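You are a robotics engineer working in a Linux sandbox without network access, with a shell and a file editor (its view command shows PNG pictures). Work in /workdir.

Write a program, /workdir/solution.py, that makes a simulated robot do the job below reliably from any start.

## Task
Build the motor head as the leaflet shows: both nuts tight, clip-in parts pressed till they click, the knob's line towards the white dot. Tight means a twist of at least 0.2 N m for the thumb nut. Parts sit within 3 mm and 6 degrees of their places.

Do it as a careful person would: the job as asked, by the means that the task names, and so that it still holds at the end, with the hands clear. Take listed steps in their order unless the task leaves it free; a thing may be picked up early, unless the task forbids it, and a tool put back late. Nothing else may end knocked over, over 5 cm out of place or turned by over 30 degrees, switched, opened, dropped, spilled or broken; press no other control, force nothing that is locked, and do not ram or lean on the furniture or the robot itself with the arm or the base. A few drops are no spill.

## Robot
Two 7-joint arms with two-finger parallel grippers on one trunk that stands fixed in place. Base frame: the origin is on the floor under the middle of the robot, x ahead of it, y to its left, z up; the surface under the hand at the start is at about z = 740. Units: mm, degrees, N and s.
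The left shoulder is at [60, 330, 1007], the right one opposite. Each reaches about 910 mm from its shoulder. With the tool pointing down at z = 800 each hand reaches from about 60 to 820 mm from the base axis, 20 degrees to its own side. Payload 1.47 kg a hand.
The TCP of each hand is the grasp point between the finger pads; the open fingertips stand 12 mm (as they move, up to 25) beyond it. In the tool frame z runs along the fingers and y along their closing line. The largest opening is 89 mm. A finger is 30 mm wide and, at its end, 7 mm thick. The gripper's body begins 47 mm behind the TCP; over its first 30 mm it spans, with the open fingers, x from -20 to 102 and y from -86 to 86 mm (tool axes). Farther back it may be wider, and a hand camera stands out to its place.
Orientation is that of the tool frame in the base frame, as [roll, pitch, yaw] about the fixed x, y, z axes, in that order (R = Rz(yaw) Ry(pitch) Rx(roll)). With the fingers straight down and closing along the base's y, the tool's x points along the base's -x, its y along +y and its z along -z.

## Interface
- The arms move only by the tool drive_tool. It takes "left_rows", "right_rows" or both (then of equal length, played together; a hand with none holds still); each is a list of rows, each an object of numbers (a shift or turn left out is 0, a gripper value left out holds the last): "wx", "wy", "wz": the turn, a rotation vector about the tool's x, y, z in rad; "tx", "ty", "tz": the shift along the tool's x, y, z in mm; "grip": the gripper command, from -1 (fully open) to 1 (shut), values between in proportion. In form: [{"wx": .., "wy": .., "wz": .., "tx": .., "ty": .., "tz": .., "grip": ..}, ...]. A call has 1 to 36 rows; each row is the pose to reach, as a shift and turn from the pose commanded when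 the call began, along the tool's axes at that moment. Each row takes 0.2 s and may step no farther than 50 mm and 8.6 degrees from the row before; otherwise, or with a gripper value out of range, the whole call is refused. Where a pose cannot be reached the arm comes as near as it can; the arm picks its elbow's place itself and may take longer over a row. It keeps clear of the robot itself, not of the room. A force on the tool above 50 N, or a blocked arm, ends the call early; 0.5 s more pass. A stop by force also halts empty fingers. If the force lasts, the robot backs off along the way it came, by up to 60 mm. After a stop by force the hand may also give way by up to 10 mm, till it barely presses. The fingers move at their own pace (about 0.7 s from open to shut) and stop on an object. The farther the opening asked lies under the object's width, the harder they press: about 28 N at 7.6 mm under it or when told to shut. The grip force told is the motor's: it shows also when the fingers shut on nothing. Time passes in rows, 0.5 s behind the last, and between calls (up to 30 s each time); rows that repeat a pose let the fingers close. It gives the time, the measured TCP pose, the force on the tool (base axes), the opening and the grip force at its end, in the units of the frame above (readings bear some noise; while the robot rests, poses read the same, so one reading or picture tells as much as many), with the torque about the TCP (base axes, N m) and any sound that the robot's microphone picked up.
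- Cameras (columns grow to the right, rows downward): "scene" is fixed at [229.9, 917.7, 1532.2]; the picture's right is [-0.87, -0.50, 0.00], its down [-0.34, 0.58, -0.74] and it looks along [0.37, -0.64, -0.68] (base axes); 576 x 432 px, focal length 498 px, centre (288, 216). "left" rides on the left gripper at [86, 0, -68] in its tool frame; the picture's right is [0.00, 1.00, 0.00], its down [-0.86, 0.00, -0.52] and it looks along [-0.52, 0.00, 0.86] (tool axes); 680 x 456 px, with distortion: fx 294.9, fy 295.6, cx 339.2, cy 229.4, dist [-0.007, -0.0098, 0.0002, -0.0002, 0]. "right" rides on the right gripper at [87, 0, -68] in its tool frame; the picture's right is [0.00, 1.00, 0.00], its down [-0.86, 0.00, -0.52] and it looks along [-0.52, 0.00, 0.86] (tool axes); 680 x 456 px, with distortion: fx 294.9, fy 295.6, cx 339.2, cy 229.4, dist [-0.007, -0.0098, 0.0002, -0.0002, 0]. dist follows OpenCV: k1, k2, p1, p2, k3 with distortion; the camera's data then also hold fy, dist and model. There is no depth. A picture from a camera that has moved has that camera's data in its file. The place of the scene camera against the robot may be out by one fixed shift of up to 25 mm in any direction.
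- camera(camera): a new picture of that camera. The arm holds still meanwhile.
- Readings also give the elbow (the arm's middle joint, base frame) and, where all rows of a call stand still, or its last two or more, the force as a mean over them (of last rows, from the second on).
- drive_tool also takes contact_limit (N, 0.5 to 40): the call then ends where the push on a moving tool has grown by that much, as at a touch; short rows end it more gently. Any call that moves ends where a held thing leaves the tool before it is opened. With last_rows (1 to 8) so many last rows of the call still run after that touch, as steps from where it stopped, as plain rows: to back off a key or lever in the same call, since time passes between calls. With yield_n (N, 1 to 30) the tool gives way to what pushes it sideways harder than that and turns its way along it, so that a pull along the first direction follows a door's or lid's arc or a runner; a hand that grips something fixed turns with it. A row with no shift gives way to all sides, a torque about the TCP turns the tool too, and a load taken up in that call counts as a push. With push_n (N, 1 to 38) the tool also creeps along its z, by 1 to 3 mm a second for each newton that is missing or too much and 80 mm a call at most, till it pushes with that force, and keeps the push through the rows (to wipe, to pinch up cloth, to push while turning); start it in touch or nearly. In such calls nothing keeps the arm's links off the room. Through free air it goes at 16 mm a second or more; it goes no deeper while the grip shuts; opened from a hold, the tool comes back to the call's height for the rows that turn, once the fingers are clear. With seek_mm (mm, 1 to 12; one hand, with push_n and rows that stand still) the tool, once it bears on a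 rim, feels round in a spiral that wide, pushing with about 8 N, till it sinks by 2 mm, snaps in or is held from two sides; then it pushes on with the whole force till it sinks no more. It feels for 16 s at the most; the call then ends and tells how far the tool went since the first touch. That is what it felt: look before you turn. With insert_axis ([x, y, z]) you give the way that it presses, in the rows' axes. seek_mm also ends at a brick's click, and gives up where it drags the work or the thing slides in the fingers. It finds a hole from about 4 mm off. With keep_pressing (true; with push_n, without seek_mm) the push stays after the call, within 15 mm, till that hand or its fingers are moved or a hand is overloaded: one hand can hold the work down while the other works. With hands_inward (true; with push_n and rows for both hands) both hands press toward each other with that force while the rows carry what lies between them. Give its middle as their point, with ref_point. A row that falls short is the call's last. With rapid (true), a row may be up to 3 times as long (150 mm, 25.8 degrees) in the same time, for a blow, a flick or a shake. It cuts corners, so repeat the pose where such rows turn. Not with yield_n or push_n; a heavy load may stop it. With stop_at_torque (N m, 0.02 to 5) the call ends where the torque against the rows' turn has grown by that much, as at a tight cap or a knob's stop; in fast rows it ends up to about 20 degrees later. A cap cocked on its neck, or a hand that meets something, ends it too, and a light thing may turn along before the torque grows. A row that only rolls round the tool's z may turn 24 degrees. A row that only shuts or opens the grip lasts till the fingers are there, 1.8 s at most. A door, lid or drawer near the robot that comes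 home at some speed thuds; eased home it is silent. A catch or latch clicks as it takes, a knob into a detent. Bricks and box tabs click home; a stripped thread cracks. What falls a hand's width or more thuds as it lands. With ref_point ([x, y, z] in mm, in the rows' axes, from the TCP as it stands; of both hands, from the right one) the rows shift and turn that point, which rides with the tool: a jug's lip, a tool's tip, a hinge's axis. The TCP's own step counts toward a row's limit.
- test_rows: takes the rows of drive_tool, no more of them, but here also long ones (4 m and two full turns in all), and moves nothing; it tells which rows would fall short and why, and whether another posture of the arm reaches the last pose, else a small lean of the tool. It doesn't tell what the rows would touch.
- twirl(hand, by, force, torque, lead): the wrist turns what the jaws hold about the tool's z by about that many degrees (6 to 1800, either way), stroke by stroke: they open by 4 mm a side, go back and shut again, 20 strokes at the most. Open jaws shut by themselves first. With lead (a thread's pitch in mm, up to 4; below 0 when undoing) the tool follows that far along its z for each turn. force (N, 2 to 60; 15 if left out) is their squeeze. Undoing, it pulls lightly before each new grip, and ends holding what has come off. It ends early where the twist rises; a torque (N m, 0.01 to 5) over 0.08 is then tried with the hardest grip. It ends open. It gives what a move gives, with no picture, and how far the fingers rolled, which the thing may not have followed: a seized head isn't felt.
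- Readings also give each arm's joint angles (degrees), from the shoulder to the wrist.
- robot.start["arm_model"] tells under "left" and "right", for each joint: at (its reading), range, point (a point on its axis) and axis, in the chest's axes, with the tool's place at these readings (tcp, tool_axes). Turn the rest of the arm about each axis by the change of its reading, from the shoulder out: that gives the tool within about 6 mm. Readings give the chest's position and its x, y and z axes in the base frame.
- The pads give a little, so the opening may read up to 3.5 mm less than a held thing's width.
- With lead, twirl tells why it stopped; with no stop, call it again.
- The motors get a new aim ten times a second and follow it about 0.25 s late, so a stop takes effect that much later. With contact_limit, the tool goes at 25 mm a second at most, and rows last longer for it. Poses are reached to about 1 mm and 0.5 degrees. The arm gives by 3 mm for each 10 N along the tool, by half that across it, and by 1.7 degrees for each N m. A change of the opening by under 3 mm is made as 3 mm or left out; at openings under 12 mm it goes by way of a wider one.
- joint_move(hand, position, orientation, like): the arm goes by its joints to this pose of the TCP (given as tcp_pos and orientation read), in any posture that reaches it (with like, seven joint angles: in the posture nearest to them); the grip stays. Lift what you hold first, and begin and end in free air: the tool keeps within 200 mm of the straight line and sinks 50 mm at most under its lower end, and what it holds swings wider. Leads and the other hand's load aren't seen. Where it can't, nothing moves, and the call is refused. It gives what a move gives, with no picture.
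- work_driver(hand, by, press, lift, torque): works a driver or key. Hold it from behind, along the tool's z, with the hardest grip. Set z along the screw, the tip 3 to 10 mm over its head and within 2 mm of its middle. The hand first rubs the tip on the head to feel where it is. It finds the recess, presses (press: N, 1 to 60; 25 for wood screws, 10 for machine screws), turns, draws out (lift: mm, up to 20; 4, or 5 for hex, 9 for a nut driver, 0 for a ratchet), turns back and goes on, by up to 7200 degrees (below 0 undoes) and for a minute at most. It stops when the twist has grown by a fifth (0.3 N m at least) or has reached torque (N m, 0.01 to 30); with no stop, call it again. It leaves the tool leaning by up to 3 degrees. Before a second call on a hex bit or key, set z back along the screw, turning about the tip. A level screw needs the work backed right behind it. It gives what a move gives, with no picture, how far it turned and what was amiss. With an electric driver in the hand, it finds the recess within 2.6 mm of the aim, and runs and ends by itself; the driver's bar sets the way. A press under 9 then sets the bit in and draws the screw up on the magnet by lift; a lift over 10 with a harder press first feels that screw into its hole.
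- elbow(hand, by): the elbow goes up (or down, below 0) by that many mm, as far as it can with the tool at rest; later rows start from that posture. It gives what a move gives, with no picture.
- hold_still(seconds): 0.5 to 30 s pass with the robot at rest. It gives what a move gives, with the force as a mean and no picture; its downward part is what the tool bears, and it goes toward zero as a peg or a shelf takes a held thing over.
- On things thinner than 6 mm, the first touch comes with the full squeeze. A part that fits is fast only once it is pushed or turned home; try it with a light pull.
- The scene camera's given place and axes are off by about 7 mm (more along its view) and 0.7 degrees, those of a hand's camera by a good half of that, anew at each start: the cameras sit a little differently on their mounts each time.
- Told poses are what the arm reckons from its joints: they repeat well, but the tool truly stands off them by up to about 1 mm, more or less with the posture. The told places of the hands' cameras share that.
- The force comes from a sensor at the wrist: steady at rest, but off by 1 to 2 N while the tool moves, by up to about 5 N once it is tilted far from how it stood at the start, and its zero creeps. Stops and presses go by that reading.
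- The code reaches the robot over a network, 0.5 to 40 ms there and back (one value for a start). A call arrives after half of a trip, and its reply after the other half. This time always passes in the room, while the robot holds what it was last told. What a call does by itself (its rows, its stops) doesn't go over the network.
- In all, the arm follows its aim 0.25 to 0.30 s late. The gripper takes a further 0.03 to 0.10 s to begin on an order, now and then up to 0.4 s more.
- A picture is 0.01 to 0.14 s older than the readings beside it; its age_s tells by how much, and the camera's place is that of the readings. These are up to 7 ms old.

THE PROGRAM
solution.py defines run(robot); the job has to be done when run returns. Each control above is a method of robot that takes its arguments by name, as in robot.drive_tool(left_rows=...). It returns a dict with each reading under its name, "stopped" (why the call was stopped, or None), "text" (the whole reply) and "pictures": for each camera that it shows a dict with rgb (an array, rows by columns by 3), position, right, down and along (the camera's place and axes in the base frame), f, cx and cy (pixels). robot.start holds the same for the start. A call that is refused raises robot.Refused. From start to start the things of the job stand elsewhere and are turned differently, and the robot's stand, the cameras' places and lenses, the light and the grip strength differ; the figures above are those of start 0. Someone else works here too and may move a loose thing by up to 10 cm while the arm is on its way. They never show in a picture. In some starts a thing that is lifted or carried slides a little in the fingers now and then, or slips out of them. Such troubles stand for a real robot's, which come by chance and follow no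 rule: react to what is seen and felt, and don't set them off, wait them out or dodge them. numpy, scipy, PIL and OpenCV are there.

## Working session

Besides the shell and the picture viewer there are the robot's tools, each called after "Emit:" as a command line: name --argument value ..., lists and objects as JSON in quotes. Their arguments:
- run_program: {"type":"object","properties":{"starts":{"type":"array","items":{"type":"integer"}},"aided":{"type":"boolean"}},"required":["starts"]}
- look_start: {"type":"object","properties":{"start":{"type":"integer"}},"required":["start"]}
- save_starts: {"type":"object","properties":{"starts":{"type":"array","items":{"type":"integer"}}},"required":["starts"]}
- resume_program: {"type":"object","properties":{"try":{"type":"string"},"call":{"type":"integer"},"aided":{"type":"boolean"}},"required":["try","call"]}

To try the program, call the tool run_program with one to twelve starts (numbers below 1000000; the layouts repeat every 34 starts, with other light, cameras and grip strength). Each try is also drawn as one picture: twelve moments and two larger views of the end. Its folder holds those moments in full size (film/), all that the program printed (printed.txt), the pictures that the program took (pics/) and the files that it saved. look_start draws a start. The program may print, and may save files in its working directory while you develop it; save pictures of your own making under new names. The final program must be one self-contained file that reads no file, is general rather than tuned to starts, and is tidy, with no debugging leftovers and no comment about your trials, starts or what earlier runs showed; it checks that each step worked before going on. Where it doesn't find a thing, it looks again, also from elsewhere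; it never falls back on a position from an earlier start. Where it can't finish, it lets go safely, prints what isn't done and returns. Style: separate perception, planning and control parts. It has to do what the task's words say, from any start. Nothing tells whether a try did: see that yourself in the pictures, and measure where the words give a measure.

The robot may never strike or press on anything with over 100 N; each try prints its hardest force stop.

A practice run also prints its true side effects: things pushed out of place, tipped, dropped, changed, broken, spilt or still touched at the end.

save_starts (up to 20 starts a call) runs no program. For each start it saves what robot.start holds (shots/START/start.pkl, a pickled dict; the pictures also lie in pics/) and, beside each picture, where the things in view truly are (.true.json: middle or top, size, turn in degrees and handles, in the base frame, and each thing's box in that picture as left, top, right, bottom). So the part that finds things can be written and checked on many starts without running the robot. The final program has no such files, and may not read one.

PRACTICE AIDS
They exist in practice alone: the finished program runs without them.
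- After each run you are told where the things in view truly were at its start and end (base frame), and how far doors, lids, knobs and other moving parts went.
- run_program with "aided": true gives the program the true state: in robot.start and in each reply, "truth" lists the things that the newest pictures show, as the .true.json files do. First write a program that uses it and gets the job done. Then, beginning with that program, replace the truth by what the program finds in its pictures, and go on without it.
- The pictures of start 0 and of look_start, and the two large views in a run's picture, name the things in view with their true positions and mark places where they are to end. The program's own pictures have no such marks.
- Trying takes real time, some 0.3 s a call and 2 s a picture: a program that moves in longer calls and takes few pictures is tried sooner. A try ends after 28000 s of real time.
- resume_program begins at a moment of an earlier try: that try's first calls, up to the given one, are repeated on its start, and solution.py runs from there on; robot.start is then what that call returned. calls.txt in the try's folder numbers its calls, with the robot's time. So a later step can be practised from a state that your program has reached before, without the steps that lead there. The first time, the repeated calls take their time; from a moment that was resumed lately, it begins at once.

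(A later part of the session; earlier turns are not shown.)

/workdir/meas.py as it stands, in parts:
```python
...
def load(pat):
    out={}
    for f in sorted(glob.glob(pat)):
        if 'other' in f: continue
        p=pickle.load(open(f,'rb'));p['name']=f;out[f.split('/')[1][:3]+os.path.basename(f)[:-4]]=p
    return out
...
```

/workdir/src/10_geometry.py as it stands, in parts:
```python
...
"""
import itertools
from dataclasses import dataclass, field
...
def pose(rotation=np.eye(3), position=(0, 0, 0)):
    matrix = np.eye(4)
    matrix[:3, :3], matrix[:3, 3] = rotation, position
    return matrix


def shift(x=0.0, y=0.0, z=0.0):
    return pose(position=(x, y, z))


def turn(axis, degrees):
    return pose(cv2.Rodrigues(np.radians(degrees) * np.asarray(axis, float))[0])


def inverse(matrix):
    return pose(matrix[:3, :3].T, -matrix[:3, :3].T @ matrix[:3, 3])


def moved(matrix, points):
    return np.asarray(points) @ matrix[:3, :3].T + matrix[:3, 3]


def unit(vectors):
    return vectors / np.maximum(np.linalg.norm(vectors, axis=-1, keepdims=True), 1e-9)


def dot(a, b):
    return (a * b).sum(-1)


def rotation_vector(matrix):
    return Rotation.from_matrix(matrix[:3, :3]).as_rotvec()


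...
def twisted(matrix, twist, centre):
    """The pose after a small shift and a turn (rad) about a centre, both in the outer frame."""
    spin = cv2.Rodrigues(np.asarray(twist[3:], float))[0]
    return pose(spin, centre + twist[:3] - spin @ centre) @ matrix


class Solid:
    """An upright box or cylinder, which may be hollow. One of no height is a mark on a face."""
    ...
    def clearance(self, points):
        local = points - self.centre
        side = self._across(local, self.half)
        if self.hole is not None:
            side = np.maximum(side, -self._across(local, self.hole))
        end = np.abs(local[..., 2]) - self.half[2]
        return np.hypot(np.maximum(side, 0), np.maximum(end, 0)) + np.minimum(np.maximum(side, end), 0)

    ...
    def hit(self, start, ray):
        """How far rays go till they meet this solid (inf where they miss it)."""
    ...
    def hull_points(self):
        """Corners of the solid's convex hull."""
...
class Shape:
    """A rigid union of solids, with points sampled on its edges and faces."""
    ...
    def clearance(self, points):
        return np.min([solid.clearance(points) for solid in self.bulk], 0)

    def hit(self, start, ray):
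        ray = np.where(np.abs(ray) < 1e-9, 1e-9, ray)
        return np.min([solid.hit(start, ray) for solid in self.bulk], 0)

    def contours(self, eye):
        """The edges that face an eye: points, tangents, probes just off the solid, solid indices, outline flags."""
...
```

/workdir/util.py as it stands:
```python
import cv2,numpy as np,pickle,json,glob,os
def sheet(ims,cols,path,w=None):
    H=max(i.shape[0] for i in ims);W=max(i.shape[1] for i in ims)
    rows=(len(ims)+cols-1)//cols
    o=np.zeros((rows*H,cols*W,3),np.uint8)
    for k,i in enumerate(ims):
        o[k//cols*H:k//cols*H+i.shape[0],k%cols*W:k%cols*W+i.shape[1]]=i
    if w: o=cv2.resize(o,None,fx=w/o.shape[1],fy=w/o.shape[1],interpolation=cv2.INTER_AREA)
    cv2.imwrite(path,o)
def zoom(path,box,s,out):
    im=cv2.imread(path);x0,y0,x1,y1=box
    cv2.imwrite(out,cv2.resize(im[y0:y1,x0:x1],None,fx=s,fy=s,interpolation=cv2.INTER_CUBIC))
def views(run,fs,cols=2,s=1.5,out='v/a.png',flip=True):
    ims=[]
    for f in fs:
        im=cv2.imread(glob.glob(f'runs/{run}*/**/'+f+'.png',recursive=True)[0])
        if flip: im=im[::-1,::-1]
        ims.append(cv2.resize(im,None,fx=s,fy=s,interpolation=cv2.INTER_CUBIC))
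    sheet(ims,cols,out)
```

View /workdir/v/a.png

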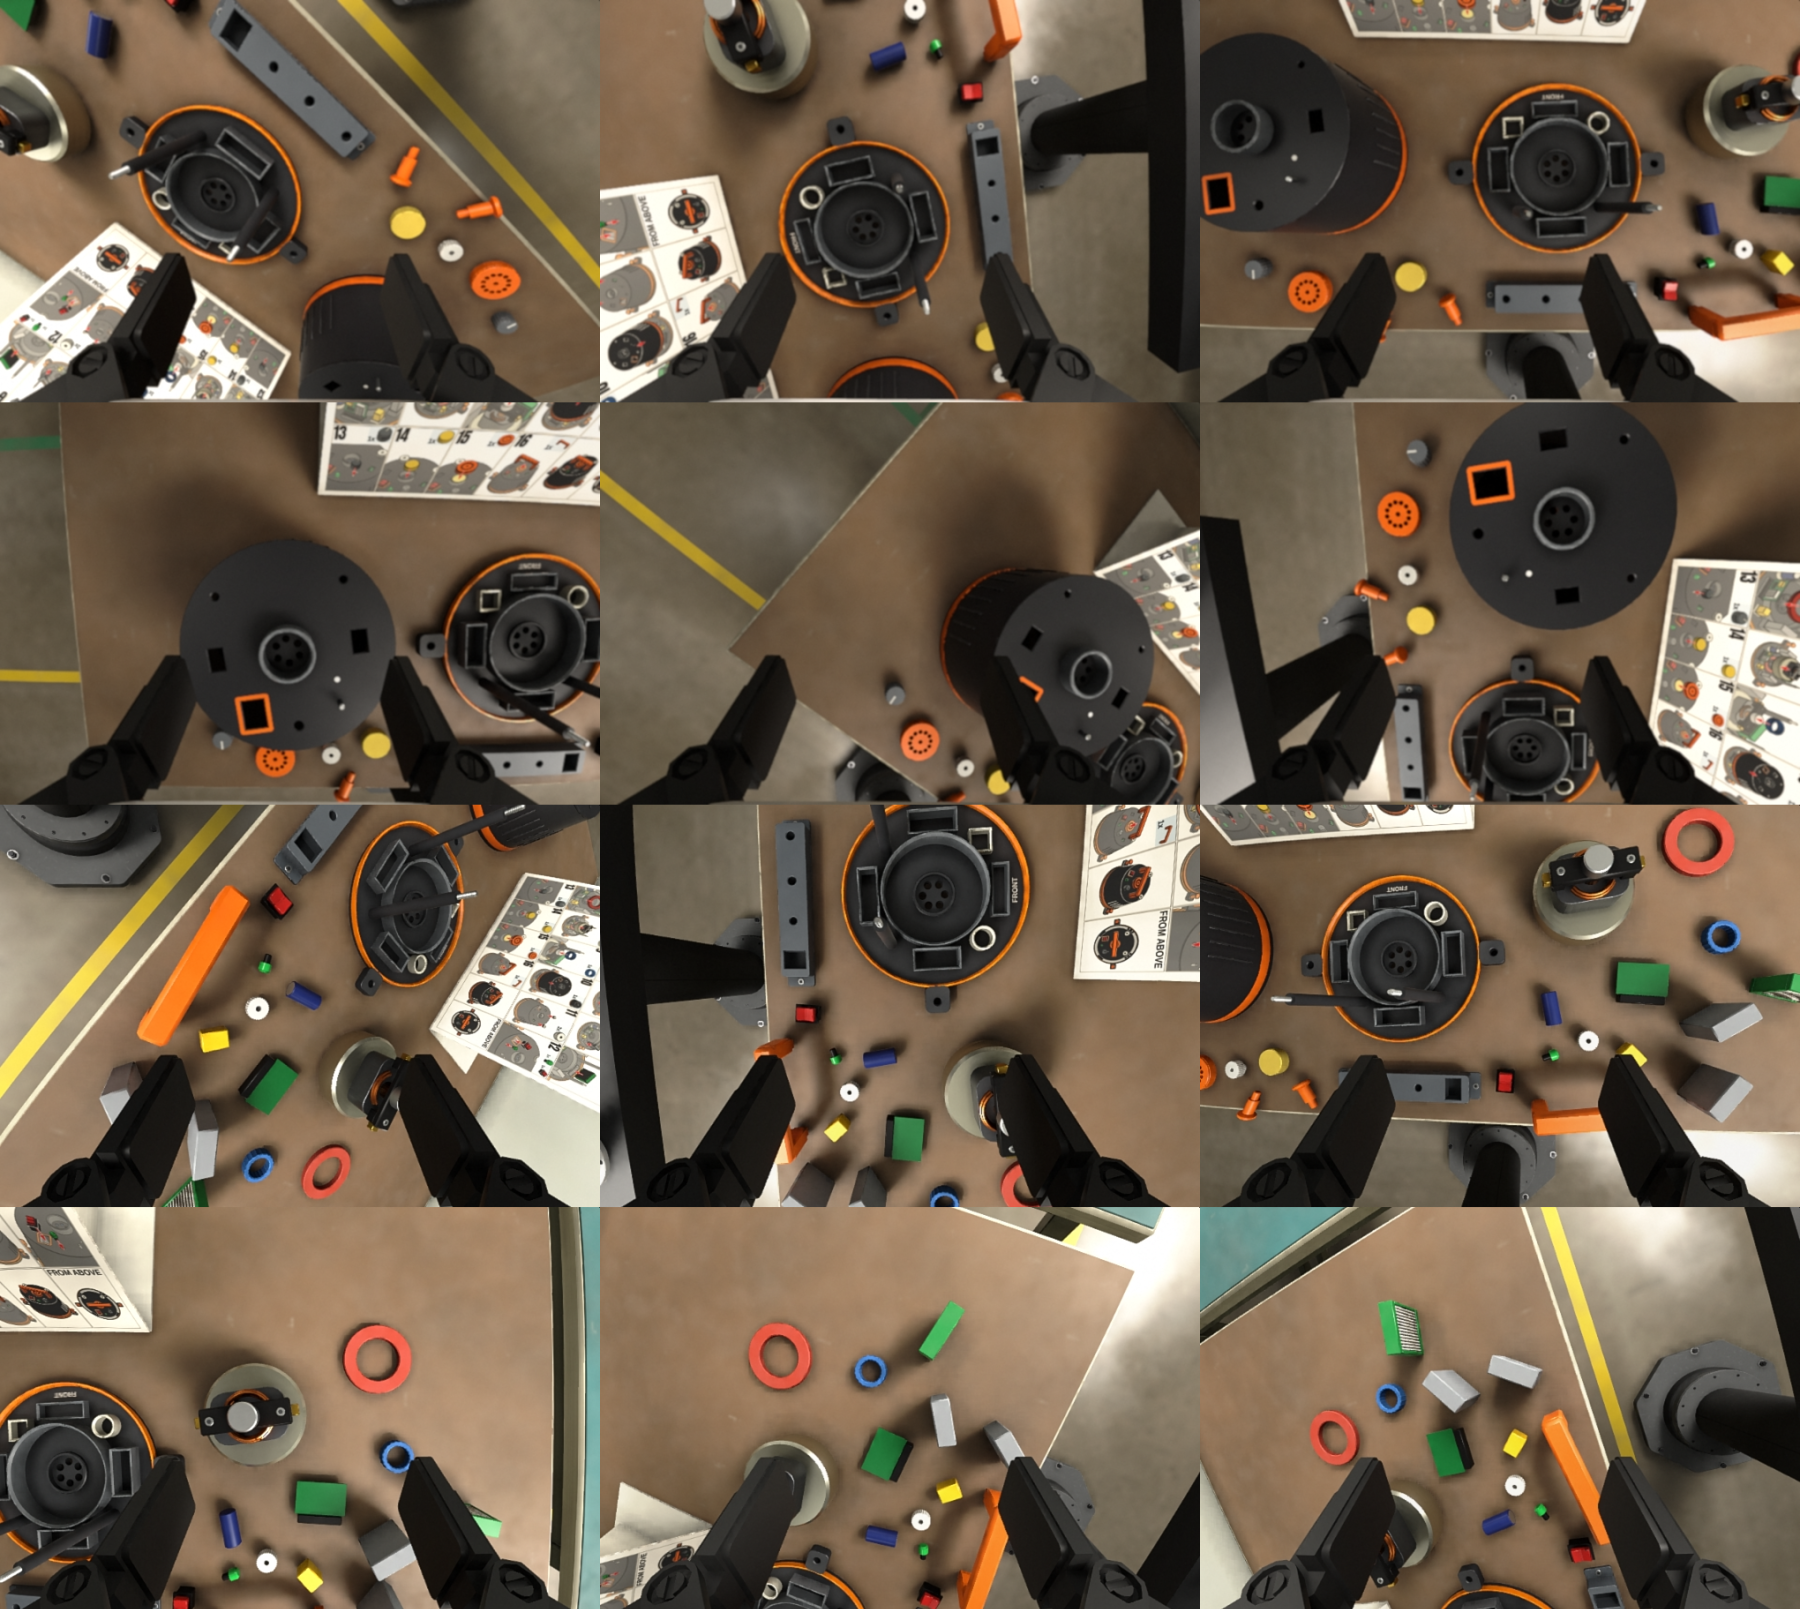

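```bash
cd /workdir && cat > src/20_catalogue.py <<'E'


# ======================================================================================
# Catalogue: what the things look like, how they may lie, where they are held and where they belong
# ======================================================================================

ORANGE, RED, YELLOW, GREEN, BLUE, NAVY, WHITE, GREY, BLACK, TABLE, ANY = range(11)

UPRIGHT, UPSIDE_DOWN = np.eye(4), turn(X, 180)
ON_X_SIDE, ON_Y_SIDE = turn(Y, 90), turn(X, 90)


@dataclass(eq=False)
class Grip:
    """A place to hold a part: the pads close along an axis of the part, on a patch of its faces."""
    axis: np.ndarray
    width: float
    centre: tuple
    patch: tuple             # the patch's size across and along the part's z
    penalty: float = 0.0


@dataclass(eq=False)
class Kind:
    """One kind of thing. Its frame has z along the way it is put in, and the origin at its foot."""
    name: str
    shape: Shape
    colour: int
    order: int = 1           # how often it looks the same in one turn about z; 0 if it is round
    rests: tuple = (UPRIGHT,)
    rare_rests: tuple = ()
    reversible: bool = False
    grips: tuple = ()
    entry: float = 0.0       # its way from the mouth of its place down to its seat
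    clips: bool = False
    press_at: tuple = ((0, 0),)

    def resting(self, rest):
        """The pose in which it lies so on the plane z = 0, with its middle over the origin."""
        centred = rest @ shift(*-self.shape.centre)
        return shift(z=-moved(centred, self.shape.hull)[:, 2].min()) @ centred

    def symmetries(self, steps=12):
        """The turns that leave it looking the same."""
        count = self.order or steps
        turns = [turn(Z, 360 * k / count) for k in range(count)]
        if self.reversible:
            turns += [t @ shift(z=self.shape.high[2]) @ UPSIDE_DOWN for t in turns]
        return turns


@dataclass(eq=False)
class Thing:
    kind: Kind
    pose: np.ndarray

    @property
    def centre(self):
        return moved(self.pose, self.kind.shape.centre)


def mirrored(make):
    return [make(1), make(-1)]


def mark(size, z, colour, at=(0, 0), **options):
    return Solid(size, (z, z), colour, at, **options)


DECK_FLOOR, COVER_TOP = 8.0, 132.0

DECK = Kind("deck", Shape([
    Solid(241, (0, DECK_FLOOR), BLACK, edges=False),
    Solid(247, (7, 16), ORANGE, hole=241),
    Solid(139, (DECK_FLOOR, 30), BLACK, hole=133),
    Solid(55.5, (DECK_FLOOR, 14.5), BLACK, hole=49.6),
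    *mirrored(lambda s: Solid((29.4, 63.6), (DECK_FLOOR, 26), BLACK, (86 * s, 0), hole=(23.3, 57.6))),
    Solid((67.5, 23.3), (DECK_FLOOR, 18), BLACK, (0, -86), hole=(61.5, 17.5)),
    Solid((71.4, 27.3), (DECK_FLOOR, 26), BLACK, (0, 87), hole=(65.3, 21.3)),
    Solid(31, (DECK_FLOOR, 22), WHITE, (-62, -62), hole=24),
    Solid((29.4, 29.4), (DECK_FLOOR, 18), WHITE, (62, -62), hole=(23.2, 23.2)),
    *mirrored(lambda s: Solid((36, 34), (0, 15), BLACK, (142 * s, 0), bevel=2)),
    *mirrored(lambda s: mark(11, 15, BLACK, (144 * s, 0))),
    *mirrored(lambda s: Solid(14, (DECK_FLOOR, 138), BLACK, (61 * s, 61))),
    *mirrored(lambda s: Solid(6, (138, 156), ANY, (61 * s, 61))),
], 4), ORANGE)

COVER = Kind("cover", Shape([
    Solid(232, (0, 6), BLACK, edges=False),
    Solid(237, (6, 18), ORANGE),
    *[Solid(229 - 5.5 * k, (18 + 28 * k, 46 + 28 * k), BLACK, edges=False) for k in range(4)],
    Solid(210, (COVER_TOP - 2, COVER_TOP), BLACK),
    Solid(52, (COVER_TOP, 148.5), BLACK, hole=44),
    Solid(5.7, (COVER_TOP, 143), ANY, (44, -58)),
    mark((33, 40), COVER_TOP, ORANGE, (-42, -60), hole=(24, 31)),
    mark(5.4, COVER_TOP, WHITE, (44, -35)),
    mark(10.5, COVER_TOP, BLACK, (0, -78)),
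    *mirrored(lambda s: mark(7.8, COVER_TOP, BLACK, (61 * s, 61))),
    *mirrored(lambda s: mark((15, 24), COVER_TOP, BLACK, (70 * s, 0))),
], 4), BLACK, grips=(Grip(Y, 52, (0, 0, 140.5), (6, 16)),), entry=16)

RACK = Kind("rack", Shape([
    Solid((200, 40), (0, 22), GREY, bevel=1.5),
    Solid((226, 30), (0, 3), ANY, edges=False),
    *[mark(size, 22, BLACK, (x, 0)) for size, x in ((11, -84), (11, -27), (10.2, 25), ((23.3, 30.4), 77))],
]), GREY)

LEAFLET = Kind("leaflet", Shape([
    Solid((430, 305), (-4, 0), ANY),
    mark((430, 305), 0, WHITE, edges=False),
], 12), WHITE, rests=(turn(X, 60),))

POST = Kind("cord post", Shape([
    Solid(9.4, (0, 13), ORANGE, bevel=1), Solid(15.7, (13, 39), ORANGE), Solid(25, (39, 45), ORANGE, bevel=2),
], 2), ORANGE, order=0, rests=(turn(Y, 80),), rare_rests=(UPSIDE_DOWN,),
    grips=(Grip(Y, 25, (0, 0, 42), (4, 4)),), entry=13, clips=True)

BOARD = Kind("speed board", Shape([
    Solid((60, 16), (0, 10.5), BLACK, bevel=1), Solid((68, 2), (10.5, 56), GREEN, (0, 3)),
    Solid((26, 10), (20, 50), ANY, (15, -3)), Solid((19, 7), (41, 51), YELLOW, (-18, -1.5)),
]), GREEN, rests=(UPRIGHT, ON_Y_SIDE), rare_rests=(turn(X, -95),),
    grips=(Grip(X, 68, (0, 3, 34), (2, 44)),), entry=10, clips=True, press_at=((0, 3),))

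CAPACITOR = Kind("capacitor", Shape([
    Solid(22, (0, 46), NAVY, bevel=1), mark(19, 46, WHITE),
], 2), NAVY, order=0, rests=(UPRIGHT, ON_X_SIDE), rare_rests=(UPSIDE_DOWN,),
    grips=(Grip(Y, 22, (0, 0, 23), (4, 44)),), entry=14, clips=True)

RELAY = Kind("relay", Shape([
    Solid((22, 22), (0, 30), YELLOW, bevel=1.5),
], 2), YELLOW, order=4, rests=(UPRIGHT, ON_X_SIDE), reversible=True,
    grips=(Grip(Y, 22, (0, 0, 15), (19, 27)),), entry=10, clips=True)

SILENCER = Kind("silencer", Shape([
    Solid((22, 56), (0, 66), GREY, bevel=2),
]), GREY, order=2, rare_rests=(ON_X_SIDE, ON_Y_SIDE), reversible=True,
    grips=(Grip(X, 22, (0, 0, 33), (52, 62)), Grip(Y, 56, (0, 0, 33), (18, 62), 4)), entry=18)

FILTER = Kind("exhaust filter", Shape([
    Solid((64, 20), (0, 60), GREEN, hole=None, bevel=1),
    Solid((52, 20.6), (6, 52), ANY, edges=False),
]), GREEN, order=2, rare_rests=(ON_X_SIDE, ON_Y_SIDE),
    grips=(Grip(Y, 20, (0, 0, 30), (60, 58)), Grip(X, 64, (0, 0, 30), (18, 58), 4)), entry=18)

GASKET = Kind("gasket", Shape([
    Solid(92, (0, 10), RED, hole=59, bevel=1),
]), RED, order=0, reversible=True, grips=(Grip(Y, 20.6, (0, 35.7, 5), (4, 10)),), entry=6.5, press_at=((0, 38),))

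MOTOR = Kind("motor", Shape([
    Solid(129, (0, 40), ANY, bevel=4), Solid((80, 60), (40, 78), BLACK, bevel=4),
    Solid(56, (78, 88), ANY, edges=False), Solid((97, 27.5), (88, 98.4), BLACK, bevel=2),
    Solid((118, 14), (78, 90), ANY, edges=False), Solid(28, (98.4, 113), WHITE, bevel=1),
]), BLACK, order=2, grips=(Grip(Y, 60, (0, 0, 59), (70, 30)),), entry=12)

MOUNT = Kind("motor mount", Shape([
    Solid(42, (0, 15), BLUE, hole=30.5, bevel=1),
], 2), BLUE, order=0, rare_rests=(ON_X_SIDE,), reversible=True,
    grips=(Grip(Y, 42, (0, 0, 7.5), (4, 14)),), entry=14.5, press_at=((0, 18),))

NUT = Kind("thumb nut", Shape([
    Solid(13.7, (0, 7), ANY), Solid(27, (7, 18), WHITE, bevel=1), mark(6, 18, BLACK),
], 2), WHITE, order=0, rare_rests=(UPSIDE_DOWN,), grips=(Grip(Y, 27, (0, 0, 12.5), (4, 10)),), entry=10)

LAMP = Kind("pilot lens", Shape([
    Solid(8.6, (0, 11.7), BLACK, bevel=1), Solid(14, (11.7, 17), GREEN), Solid(14, (13, 22.3), GREEN, bevel=2.5),
], 1.5), GREEN, order=0, rests=(ON_X_SIDE,), rare_rests=(UPSIDE_DOWN,),
    grips=(Grip(Y, 14, (0, 0, 16), (4, 8)),), entry=11.7, clips=True)

ROCKER = Kind("rocker", Shape([
    Solid((21.5, 28.7), (0, 16.8), BLACK), Solid((26, 33), (16.8, 19), BLACK), Solid((18, 25), (19, 25), RED, bevel=1),
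], 2), RED, order=2, rests=(UPRIGHT, turn(Y, 82), turn(X, 82)), rare_rests=(UPSIDE_DOWN,),
    grips=(Grip(X, 26, (0, 0, 18), (33, 2)), Grip(Y, 33, (0, 0, 18), (26, 2))), entry=16.8, clips=True)

KNOB = Kind("knob", Shape([
    Solid(29.7, (0, 17.8), GREY, bevel=1.5), mark((3, 13), 17.8, WHITE, (0, 7)),
], 1.5), GREY, rare_rests=(UPSIDE_DOWN, ON_X_SIDE), grips=(Grip(Y, 29.7, (0, 0, 9), (4, 15)),), entry=10, clips=True)

PAD = Kind("air filter pad", Shape([
    Solid(41, (0, 15), YELLOW, bevel=1.5),
], 2), YELLOW, order=0, rare_rests=(ON_X_SIDE,), reversible=True,
    grips=(Grip(Y, 41, (0, 0, 7.5), (4, 13)),), entry=16)

CAP = Kind("vent cap", Shape([
    Solid(59, (0, 15), ORANGE, bevel=2), mark(6, 15, BLACK), mark(42, 15, ANY, hole=30, edges=False),
], 2.5), ORANGE, order=0, rare_rests=(UPSIDE_DOWN,), grips=(Grip(Y, 59, (0, 0, 7.5), (4, 13)),), entry=10, clips=True)

HANDLE = Kind("handle", Shape([
    Solid((160, 26), (49.5, 63.5), ORANGE, bevel=3),
    *mirrored(lambda s: Solid((20, 26), (8.6, 49.5), ORANGE, (70 * s, 0), bevel=2)),
    *mirrored(lambda s: Solid((13.4, 22), (0, 8.6), ORANGE, (70 * s, 0), bevel=1)),
]), ORANGE, order=2, rests=(UPRIGHT, ON_Y_SIDE), rare_rests=(UPSIDE_DOWN,),
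    grips=(Grip(Y, 26, (0, 0, 56.5), (60, 9)), Grip(X, 20, (70, 0, 28), (22, 38), 10)), entry=8.6, clips=True,
    press_at=((0, 0),))

# Places in the rack in which a part stands upright.
NESTS = ((POST, shift(-84, 0, 9)), (POST, shift(-27, 0, 9)), (LAMP, shift(25, 0, 10.3)), (ROCKER, shift(77, 0, 5.2)))

# The leaflet's steps in their order: the part, what it goes onto, and its seat in that thing's frame.
STEPS = (
    (POST, DECK, shift(-144, 0, 2)), (POST, DECK, shift(144, 0, 2)),
    (BOARD, DECK, shift(0, -86, DECK_FLOOR)),
    (CAPACITOR, DECK, shift(-62, -62, DECK_FLOOR)), (RELAY, DECK, shift(62, -62, DECK_FLOOR)),
    (SILENCER, DECK, shift(-86, 0, DECK_FLOOR)), (SILENCER, DECK, shift(86, 0, DECK_FLOOR)),
    (FILTER, DECK, shift(0, 87, DECK_FLOOR)),
    (GASKET, DECK, shift(0, 0, DECK_FLOOR)),
    (MOTOR, DECK, shift(0, 0, DECK_FLOOR + 10)),
    (MOUNT, DECK, shift(0, 0, DECK_FLOOR + 10 + 98.4)),
    (COVER, DECK, shift(0, 0, DECK_FLOOR)),
    (NUT, COVER, shift(-61, 61, COVER_TOP)), (NUT, COVER, shift(61, 61, COVER_TOP)),
    (LAMP, COVER, shift(0, -78, COVER_TOP - 11.7)), (ROCKER, COVER, shift(-42, -60, COVER_TOP - 16.8)),
    (KNOB, COVER, shift(44, -58, COVER_TOP + 1)),
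    (PAD, COVER, shift(0, 0, COVER_TOP)),
    (CAP, COVER, shift(0, 0, COVER_TOP + 6.5)),
    (HANDLE, COVER, shift(0, 0, COVER_TOP - 8.6)),
)

OPEN = 88.8


def fingertip(opening):
    """How far the fingertips stand beyond the TCP."""
    return np.sqrt(55.0 ** 2 - (opening / 2 - 9) ** 2) - 30.04


@functools.lru_cache(maxsize=None)
def hand_kind(opening):
    """The gripper, its camera and the wrist in the tool frame."""
    tip, side = fingertip(opening), opening / 2

    def finger(s):
        return [Solid((31, 7), (tip - 42, tip), BLACK, (0, s * (side + 3.5))),
                Solid((17, 12), (tip - 42, tip - 7), BLACK, (0, s * (side + 6)), edges=False),
                Solid((28, 22), (tip - 58, tip - 34), BLACK, (0, s * (side + 8)), edges=False),
                Solid((28, side + 42), (tip - 85, tip - 52), BLACK, (0, s * (side + 42) / 2), edges=False)]
    return Kind("hand", Shape([
        *finger(1), *finger(-1),
        Solid((56, 100), (-80, -46), BLACK, edges=False), Solid((78, 100), (-150, -80), BLACK, edges=False),
        Solid((34, 38), (-132, -83), BLACK, (-46, 0), edges=False),
        Solid((46, 46), (-105, -60), BLACK, (90, 0), edges=False),
        Solid((70, 30), (-165, -105), BLACK, (65, 0), edges=False),
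        Solid(96, (-290, -150), ANY, edges=False),
    ], 6), BLACK)
E
sed -i 's/^import itertools/import functools\nimport itertools/' src/10_geometry.py
cat > src/30_perception.py <<'E'


# ======================================================================================
# Perception
# ======================================================================================

COARSE = 2  # pixels of a picture to one of its backdrop, each way


class View:
    """One picture of a hand's camera, freed of distortion, with what is known to be in it."""

    def __init__(self, picture, mount, hand):
        self.mount, self.hand = mount, hand
        axes = np.stack([picture["right"], picture["down"], picture["along"]], 1)
        self.told = pose(Rotation.from_matrix(axes).as_matrix(), picture["position"])
        self.focal = np.array([picture["f"], picture.get("fy", picture["f"])])
        self.middle = np.array([picture["cx"], picture["cy"]]) - 0.5
        lens = np.array([[self.focal[0], 0, self.middle[0]], [0, self.focal[1], self.middle[1]], [0, 0, 1]])
        self.size = np.array(picture["rgb"].shape[1::-1])
        maps = cv2.initUndistortRectifyMap(lens, np.asarray(picture.get("dist", np.zeros(5)), float), None, lens,
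                                           tuple(self.size), cv2.CV_32FC1)
        straight = cv2.remap(picture["rgb"].astype(np.float32), *maps, cv2.INTER_CUBIC, borderMode=cv2.BORDER_REPLICATE)
        self.image = cv2.GaussianBlur(np.clip(straight, 0, 255), (0, 0), 0.6)
        self.colours = None
        self.clear()

    @property
    def camera(self):
        return self.told @ self.mount.pose

    @property
    def eye(self):
        return self.camera[:3, 3]

    def project(self, points):
        """Pixels of points, and whether they are in the picture."""
        local = moved(inverse(self.camera), points)
        pixels = local[..., :2] / np.maximum(local[..., 2:], 1) * self.focal + self.middle
        return pixels, (local[..., 2] > 15) & (np.abs(pixels - self.size / 2) < self.size / 2 - 3).all(-1)

    def rays(self, pixels):
        flat = (pixels - self.middle) / self.focal
        return unit(np.concatenate([flat, np.ones_like(flat[..., :1])], -1)) @ self.camera[:3, :3].T

    def clear(self):
        """Forgets the backdrop: the depth, the owner and the colour of what is known at each pixel."""
        shape = self.size[::-1] // COARSE
        self.depth, self.owner, self.shown = np.full(shape, np.inf, np.float32), np.zeros(shape, np.int64), np.full(shape, -1, np.int8)

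    def paint(self, thing):
        """Adds a thing to the backdrop."""
        back, to_camera = inverse(thing.pose), inverse(self.camera) @ thing.pose
        eye = moved(back, self.eye)
        for solid in thing.kind.shape.solids:
            local = moved(to_camera, solid.hull_points())
            if local[:, 2].max() < 15 or (thing is self.hand and solid.clearance(eye) < 10):
                continue
            pixels = (local[:, :2] / np.maximum(local[:, 2:], 5) * self.focal + self.middle) / COARSE
            low, high = (np.clip(p, 0, self.size // COARSE).astype(int) for p in (pixels.min(0), pixels.max(0) + 1))
            if (high <= low).any():
                continue
            grid = np.stack(np.meshgrid(np.arange(low[0], high[0]), np.arange(low[1], high[1])), -1)
            rays = self.rays((grid.reshape(-1, 2) + 0.5) * COARSE - 0.5) @ back[:3, :3].T
            depth = solid.hit(eye, np.where(np.abs(rays) < 1e-9, 1e-9, rays)).reshape(grid.shape[:2])
            window = np.s_[low[1]:high[1], low[0]:high[0]]
            nearer = depth < self.depth[window]
            self.depth[window][nearer], self.owner[window][nearer] = depth[nearer], id(thing)
            self.shown[window][nearer] = solid.colour

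    def stage(self, things):
        """Makes the backdrop of the camera's own hand and these things."""
        self.clear()
        for thing in [self.hand, *things]:
            self.paint(thing)

    def cell(self, pixels):
        """Indices into the backdrop."""
        cells = np.clip((pixels + 0.5) / COARSE, 0, self.size // COARSE - 1).astype(int)
        return cells[..., 1], cells[..., 0]

    def hidden(self, pixels, ranges, thing=None):
        """Whether something else stands before points at these pixels and distances."""
        cell = self.cell(pixels)
        return (self.depth[cell] < ranges - 2) & (self.owner[cell] != id(thing))

    def sample(self, layer, pixels):
        pixels = pixels.astype(np.float32)
        return cv2.remap(layer, pixels[..., 0], pixels[..., 1], cv2.INTER_LINEAR, borderMode=cv2.BORDER_REPLICATE)


@dataclass(eq=False)
class Mount:
    """How a camera truly sits against its told place."""
    pose: np.ndarray = field(default_factory=lambda: np.eye(4))


def find_edges(view, thing, reach):
    """Pairs the thing's edges with those of a picture, within about that many pixels.

    Gives the points, the pixels that each moves per mm of shift, how far off the picture's edge is, and a weight.
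    """
    shape, eye = thing.kind.shape, view.eye
    local_eye = moved(inverse(thing.pose), eye)
    points, tangents, probes, owner, outline = shape.contours(local_eye)
    points, tangents = moved(thing.pose, points), tangents @ thing.pose[:3, :3].T
    pixels, seen = view.project(points)
    ranges = np.linalg.norm(points - eye, axis=1)
    for nudge in ((0, 0), (3, 0), (-3, 0), (0, 3), (0, -3)):
        seen &= ~view.hidden(pixels + nudge, ranges - 2 * any(nudge), thing)
    seen[seen] = ~np.isfinite(shape.hit(probes[seen], unit(local_eye - probes[seen])))
    if seen.sum() < 4:
        return None
    points, tangents, pixels, outline = points[seen], tangents[seen], pixels[seen], outline[seen]
    along = unit(view.project(points + 0.3 * tangents)[0] - pixels)
    across = np.stack([-along[:, 1], along[:, 0]], 1)
    gains = np.stack([dot(view.project(points + 0.1 * axis)[0] - pixels, across) / 0.1 for axis in (X, Y, Z)], 1)
    steps = np.arange(-np.ceil(2.5 * reach) - 1, np.ceil(2.5 * reach) + 1.1, 0.5)
    line = pixels[:, None] + steps[:, None] * across[:, None]
    profile = sum(view.sample(view.image, line + k * along[:, None]) for k in (-1.2, 0, 1.2)) / 3
    slope, steps = np.linalg.norm(profile[:, 2:] - profile[:, :-2], axis=2), steps[1:-1]
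    peaks = (slope[:, 1:-1] >= slope[:, 2:]) & (slope[:, 1:-1] > slope[:, :-2])
    merit = np.sqrt(slope[:, 1:-1]) * peaks * np.exp(-0.5 * (steps[1:-1] / reach) ** 2)
    rows, best = np.arange(len(merit)), merit.argmax(1) + 1
    before, peak, after = (slope[rows, best + k] for k in (-1, 0, 1))
    offsets = steps[best] + 0.25 * (before - after) / np.minimum(before - 2 * peak + after, -1e-6)
    weights = np.clip((peak - 3) / 15, 0, 1) * (merit.max(1) > 0) * np.where(outline, 1, 0.6)
    return points, gains, offsets, weights


PLANAR = np.diag([10, 10, 0, 0, 0, 0.15])
FREE = np.diag([5, 5, 5, 0.08, 0.08, 0.15])


def fit_edges(things, views, freedom=PLANAR, reaches=(3, 2, 1.5, 1, 1), mounts=()):
    """Moves things, and the mounts of cameras, till the things' edges lie on those of the pictures.

    The columns of freedom are the shifts and turns that a thing may make, each of its likely size.
    Gives for each thing the share of its edges that the pictures bear out.
    """
    mount_freedom = np.diag([3, 3, 3, 0.008, 0.008, 0.008])
    starts = {item: 6 * k for k, item in enumerate([*things, *mounts])}
    total = np.zeros(6 * len(starts))
    for reach in reaches:
        normal, pull, support = np.eye(len(total)), -total, {thing: [0.0, 1e-9] for thing in things}
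        for view, thing in itertools.product(views, things):
            found = find_edges(view, thing, reach)
            if found is None:
                continue
            points, gains, offsets, weights = found
            support[thing][0] += ((np.abs(offsets) < 1.2) & (weights > 0.1)).sum()
            support[thing][1] += len(offsets)
            rows = np.c_[gains, np.cross(points - thing.centre, gains)] @ freedom
            index = starts[thing] + np.arange(6)
            if view.mount in starts:
                axes = view.camera[:3, :3]
                rows = np.c_[rows, -np.c_[gains @ axes, np.cross(points - view.eye, gains) @ axes] @ mount_freedom]
                index = np.r_[index, starts[view.mount] + np.arange(6)]
            weighted = rows * (weights / (1 + (offsets / (0.6 * reach)) ** 2) / reach ** 2)[:, None]
            normal[np.ix_(index, index)] += weighted.T @ rows
            pull[index] += weighted.T @ offsets
        step = np.linalg.solve(normal, pull)
        total = total + step
        for thing in things:
            thing.pose = twisted(thing.pose, freedom @ step[starts[thing]:][:6], thing.centre)
        for mount in mounts:
            mount.pose = mount.pose @ twisted(np.eye(4), mount_freedom @ step[starts[mount]:][:6], np.zeros(3))
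    return [support[thing][0] / support[thing][1] for thing in things]
E
cat > dev.py <<'E'
"""dev: loads src modules + helpers"""
import os;os.environ['OMP_NUM_THREADS']='1';os.environ['OPENBLAS_NUM_THREADS']='1'
import glob,pickle,time,sys
for _f in sorted(glob.glob('/workdir/src/*.py')): exec(compile(open(_f).read(),_f,'exec'))
from util import sheet
cv2.setNumThreads(1)
np.set_printoptions(precision=2,suppress=True,linewidth=170)
NAMES={'head deck':DECK,'motor gasket':GASKET,'built motor':MOTOR,'motor mount':MOUNT,'exhaust filter':FILTER,'head cover':COVER,'air filter pad':PAD,'silencer block':SILENCER,'cord post':POST,'speed board':BOARD,'round capacitor':CAPACITOR,'square relay':RELAY,'thumb nut':NUT,'red rocker':ROCKER,'pilot lens':LAMP,'speed knob':KNOB}
def survey(start):
    mounts={'left':Mount(),'right':Mount()};V=[]
    for f in sorted(glob.glob(f'/workdir/runs/01[23]_start{start}/s??.pkl')):
        p=pickle.load(open(f,'rb'));V.append(View(p,mounts[p['hand']],Thing(hand_kind(round(p['width'])),pose(p['tool'][1],p['tool'][0]))))
    return V,mounts,p['truth']
def overlay(v,things,s=1.5,hand=False):
    im=cv2.resize(v.image.astype(np.uint8)[...,::-1],None,fx=s,fy=s,interpolation=cv2.INTER_CUBIC)
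    for t in list(things)+([v.hand] if hand else []):
        f=find_edges(v,t,1)
        if f is None: continue
        for p in (v.project(f[0])[0]+.5)*s-.5: cv2.circle(im,(int(p[0]*8),int(p[1]*8)),5,(255,255,0),-1,cv2.LINE_AA,3)
    return im
def crop(v,t,size=300,things=None):
    uv=v.project(moved(t.pose,t.kind.shape.hull))[0];lo,hi=uv.min(0),uv.max(0);c=(lo+hi)/2;h=min((hi-lo).max()*.62+4,340)
    M=np.array([[2*h/size,0,c[0]-h],[0,2*h/size,c[1]-h]],'f');im=cv2.warpAffine(v.image.astype(np.uint8),M,(size,size),flags=cv2.INTER_CUBIC|cv2.WARP_INVERSE_MAP)[...,::-1].copy()
    for tt in things or [t]:
        f=find_edges(v,tt,1)
        if f is not None:
            for p in (v.project(f[0])[0]-c+h)*size/2/h: cv2.circle(im,(int(p[0]*8),int(p[1]*8)),6,(255,255,0),-1,cv2.LINE_AA,3)
    return im
E
cat > /tmp/c.py <<'E'
import sys;sys.path.insert(0,'/workdir')
from dev import *
out={}
for s in range(34,46):
    V,M,truth=survey(s);T=[]
    for t in truth:
        if t['tilt']==0: k=NAMES[t['name']];T.append(Thing(k,shift(*t['centre'][:2],t['foot_top_z'][0])@turn(Z,t['yaw'])))
    P0=[t.pose.copy() for t in T];t0=time.time()
    for v in V: v.stage(T)
    t1=time.time()
    fit_edges(T,V,PLANAR*.01,(5,4,3,2),list(M.values()))
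    for v in V: v.stage(T)
    sup=fit_edges(T,V,PLANAR,(2,1.5,1,1),list(M.values()))
    e=np.array([t.pose[:2,3]-p[:2,3] for t,p in zip(T,P0)])
    print(s,'t %.1f %.1f'%(t1-t0,time.time()-t1),[np.r_[m.pose[:3,3],np.degrees(rotation_vector(m.pose))] for m in M.values()],'mean',e.mean(0),'sd',e.std(0),'max',abs(e).max().round(1),np.round(sup,1))
    out[s]=({h:m.pose for h,m in M.items()},[(t.kind.name,t.pose) for t in T])
    if s==35: sheet([overlay(V[i],T,hand=True) for i in (0,3,9,12)],2,'v/a.png')
pickle.dump(out,open('/tmp/fit.pkl','wb'))
E
rm -f v/*.png; python /tmp/c.py
```

```text
34 t 0.2 2.1 [array([-1.48,  4.22, -2.91, -0.35,  0.31,  0.14]), array([ 0.  ,  2.76, -1.94, -0.22, -0.23,  0.25])] mean [-0.49  0.39] sd [0.88 0.35] max 2.0 [0.8 1.  0.7 1.  0.9 0.9 0.9 0.9 0.9 0.8 0.9 0.9]
35 t 0.2 2.2 [array([ 8.67, -0.34, -5.98, -0.22, -0.44, -0.02]), array([ 2.42,  2.2 ,  4.39, -0.13,  0.05,  0.22])] mean [-0.8  -0.01] sd [0.8  0.42] max 2.3 [0.7 0.9 0.6 0.9 0.9 0.6 0.6 0.8 1.  0.6 0.8]
36 t 0.2 2.1 [array([ 2.38,  2.48, -2.7 ,  0.22,  0.2 ,  0.07]), array([-2.34, -0.84,  0.84,  0.01,  0.01,  0.48])] mean [-0.18 -0.13] sd [0.6  0.46] max 1.3 [0.8 0.9 0.6 0.9 0.9 0.9 0.9 0.9 0.9 0.9 0.9]
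37 t 0.2 2.1 [array([ 2.13, -5.76,  5.56, -0.29, -0.07,  0.51]), array([ 4.75, -3.33, -9.09, -0.25,  0.07, -0.16])] mean [-0.43 -0.27] sd [0.24 0.46] max 1.0 [0.7 0.8 0.5 0.9 0.8 0.8 0.7 0.8 0.8 0.6 0.9]
38 t 0.2 2.0 [array([-4.32, -2.8 , -5.65, -0.17,  0.15,  0.05]), array([-5.76,  0.86, -1.44,  0.08,  0.33, -0.08])] mean [0.22 0.55] sd [0.34 0.34] max 1.0 [0.9 0.9 0.7 0.9 0.9 0.9 0.9 0.9 0.9 0.9 0.9]
39 t 0.2 2.1 [array([ 5.44,  3.81,  4.07,  0.18, -0.1 , -0.38]), array([ 1.61, -2.28,  1.53,  0.4 , -0.02,  0.24])] mean [-0.12 -0.7 ] sd [0.38 0.48] max 1.8 [0.8 0.8 0.6 0.9 0.7 0.7 0.9 0.9 0.9 0.8 0.8]
40 t 0.2 2.1 [array([-2.65,  0.3 ,  3.65, -0.04,  0.26,  0.34]), array([-0.73, -1.33,  0.42, -0.22, -0.3 , -0.2 ])] mean [ 0.31 -0.14] sd [0.27 0.27] max 0.8 [0.8 0.9 0.6 0.9 0.9 0.9 0.9 0.9 0.9 0.9 0.9]
41 t 0.2 2.2 [array([  0.67,  -0.21, -10.15,   0.13,  -0.21,  -0.2 ]), array([ 5.93,  0.67,  2.2 ,  0.48, -0.15,  0.04])] mean [0.2 0.2] sd [0.35 0.39] max 1.0 [0.8 0.9 0.6 1.  0.9 0.9 0.9 0.9 0.9 0.7 0.7 0.9 0.9]
42 t 0.2 2.0 [array([ 0.07,  1.61, -6.38, -0.23,  0.  , -0.33]), array([ 3.32, -0.6 , -0.27,  0.24, -0.18,  0.08])] mean [ 0.67 -0.59] sd [0.23 0.28] max 1.2 [0.8 0.9 0.7 0.9 1.  0.8 0.8 0.9 0.9 0.9 0.9]
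43 t 0.2 1.9 [array([-2.36,  0.14, -3.39, -0.13, -0.05,  0.27]), array([-0.1 ,  0.37,  0.98,  0.07, -0.52, -0.27])] mean [-0.33 -0.06] sd [0.58 0.3 ] max 1.6 [0.9 0.9 0.7 0.9 0.9 0.9 1.  0.9 0.9 1.  0.9]
44 t 0.2 2.0 [array([-0.68, -0.8 ,  1.69,  0.14,  0.18,  0.13]), array([ 4.7 ,  4.01, -8.37, -0.02, -0.34,  0.42])] mean [ 0.02 -1.43] sd [0.46 0.24] max 1.8 [0.9 0.9 0.7 0.9 0.9 0.9 0.9 0.9 0.9 0.9 0.9]
45 t 0.2 2.0 [array([-3.23, -0.26,  7.13, -0.46,  0.17,  0.2 ]), array([ 0.53,  0.67,  3.83, -0.02,  0.21,  0.35])] mean [0.32 0.24] sd [0.34 0.19] max 1.0 [0.9 0.9 0.6 0.9 0.9 0.9 0.9 0.9 0.9 0.9 0.9 0.9]
```

View /workdir/v/a.png

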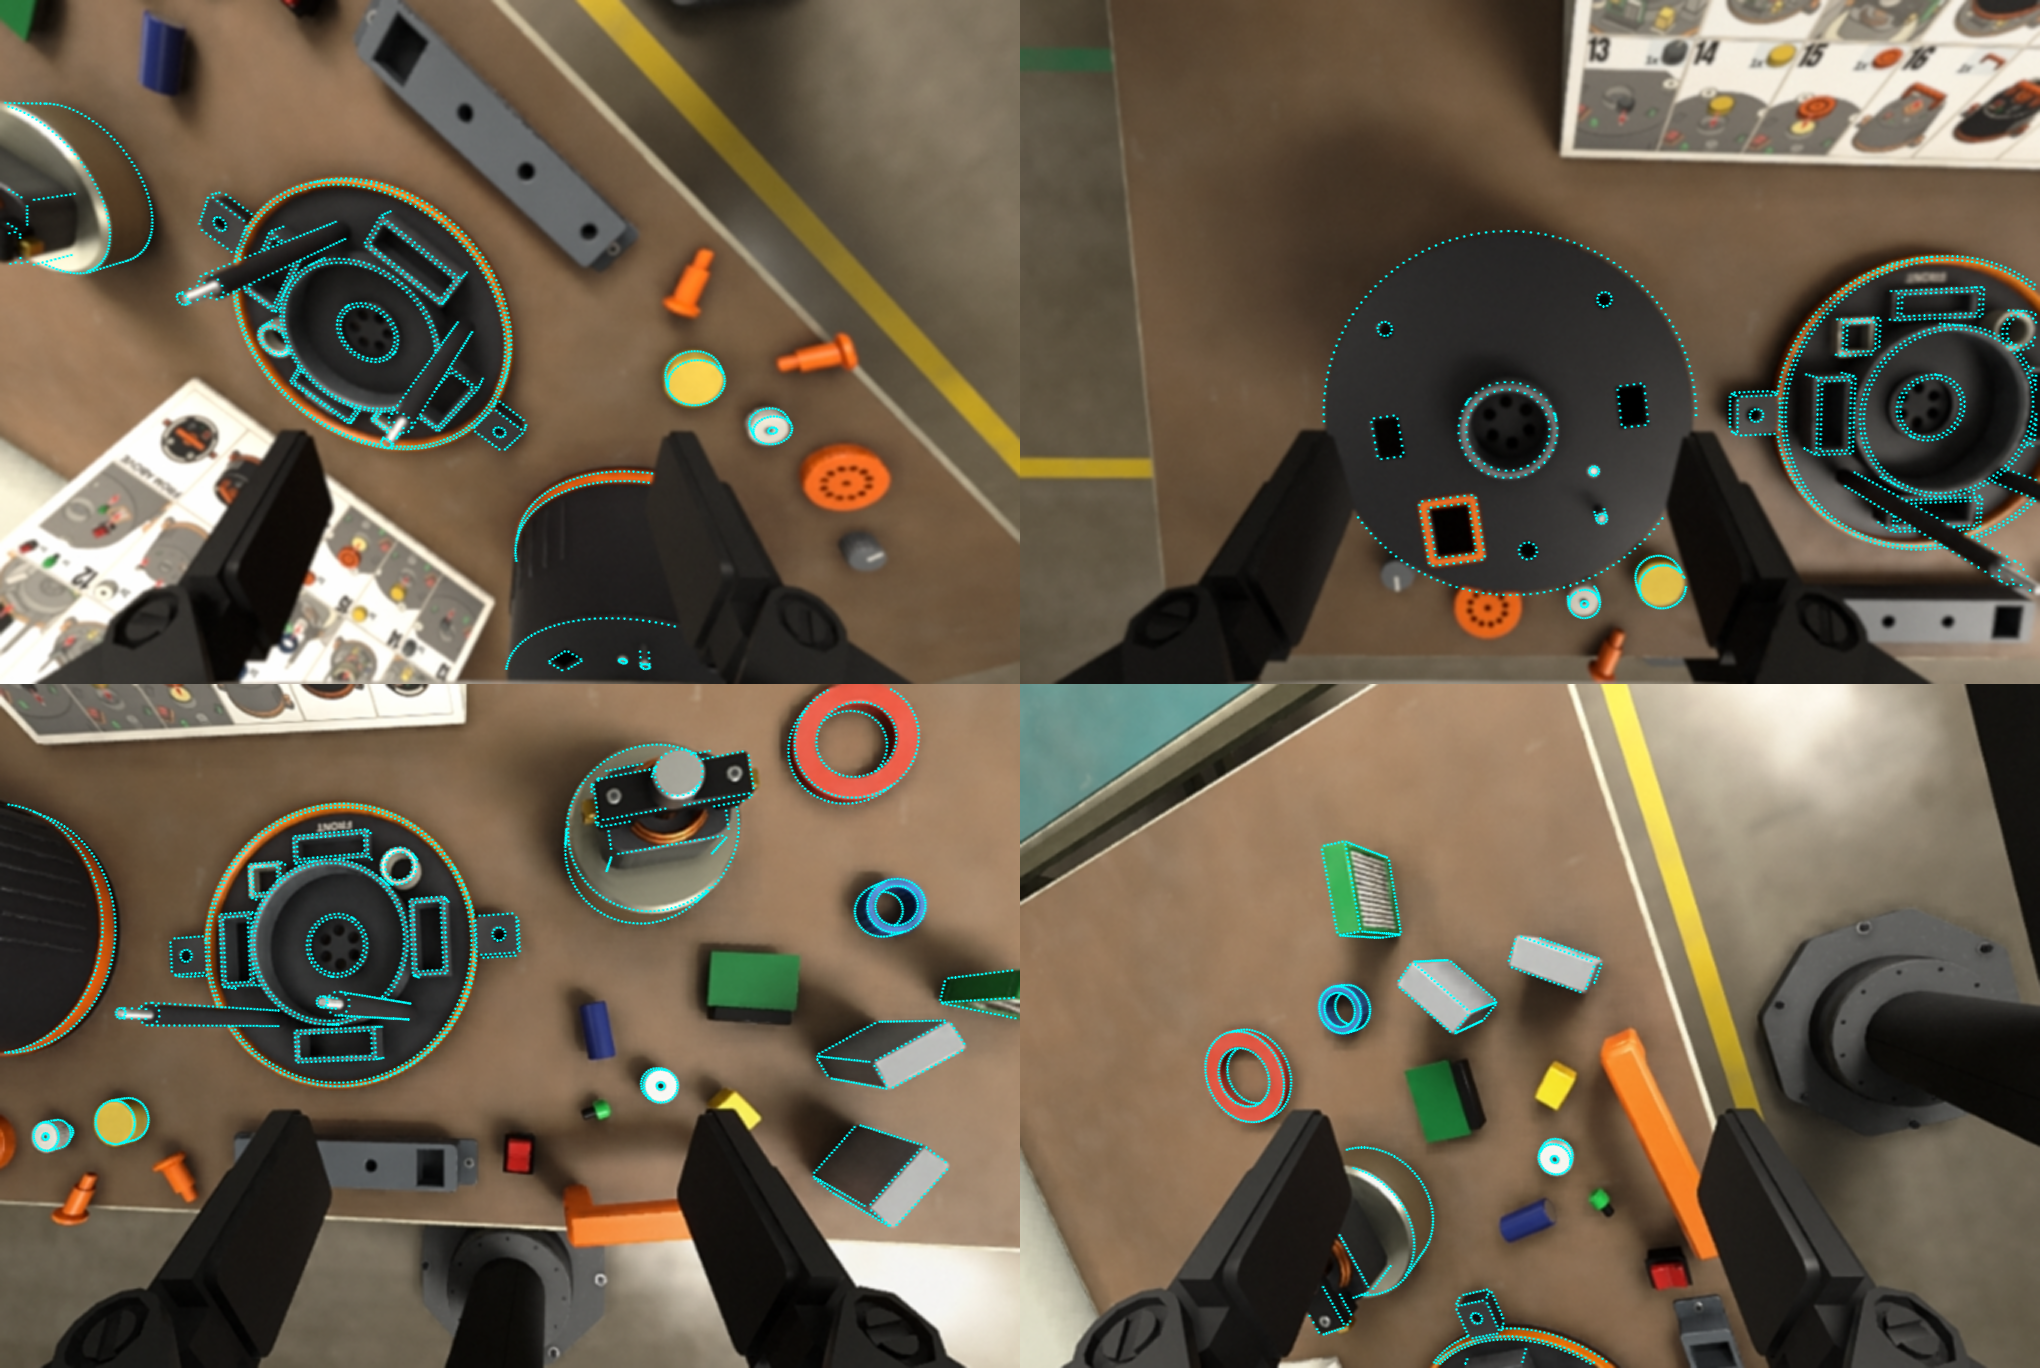

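```bash
cd /workdir && cat > /tmp/d.py <<'E'
import sys;sys.path.insert(0,'/workdir')
from dev import *
F=pickle.load(open('/tmp/fit.pkl','rb'))
def pads(w=30,t=7,tip=12,side=44.4): return Kind('f',Shape([Solid((w,t),(tip-36,tip),BLACK,(0,s*(side+t/2))) for s in (1,-1)],1.5),BLACK)
ims=[]
for s,i in ((36,10),(40,10),(42,3),(44,11)):
    V,M,_=survey(s)
    for h in M: M[h].pose=F[s][0][h]
    v=V[i];v.image=255*(v.image/255)**.5;t=Thing(pads(),v.hand.pose)
    im=overlay(v,[t],4)
    ims.append(np.hstack([im[260*4:440*4,110*4:250*4],im[260*4:440*4,430*4:570*4]]))
sheet(ims,2,'v/a.png',w=1900)
E
rm -f v/*.png; python /tmp/d.py
```

```text
(no output)
```

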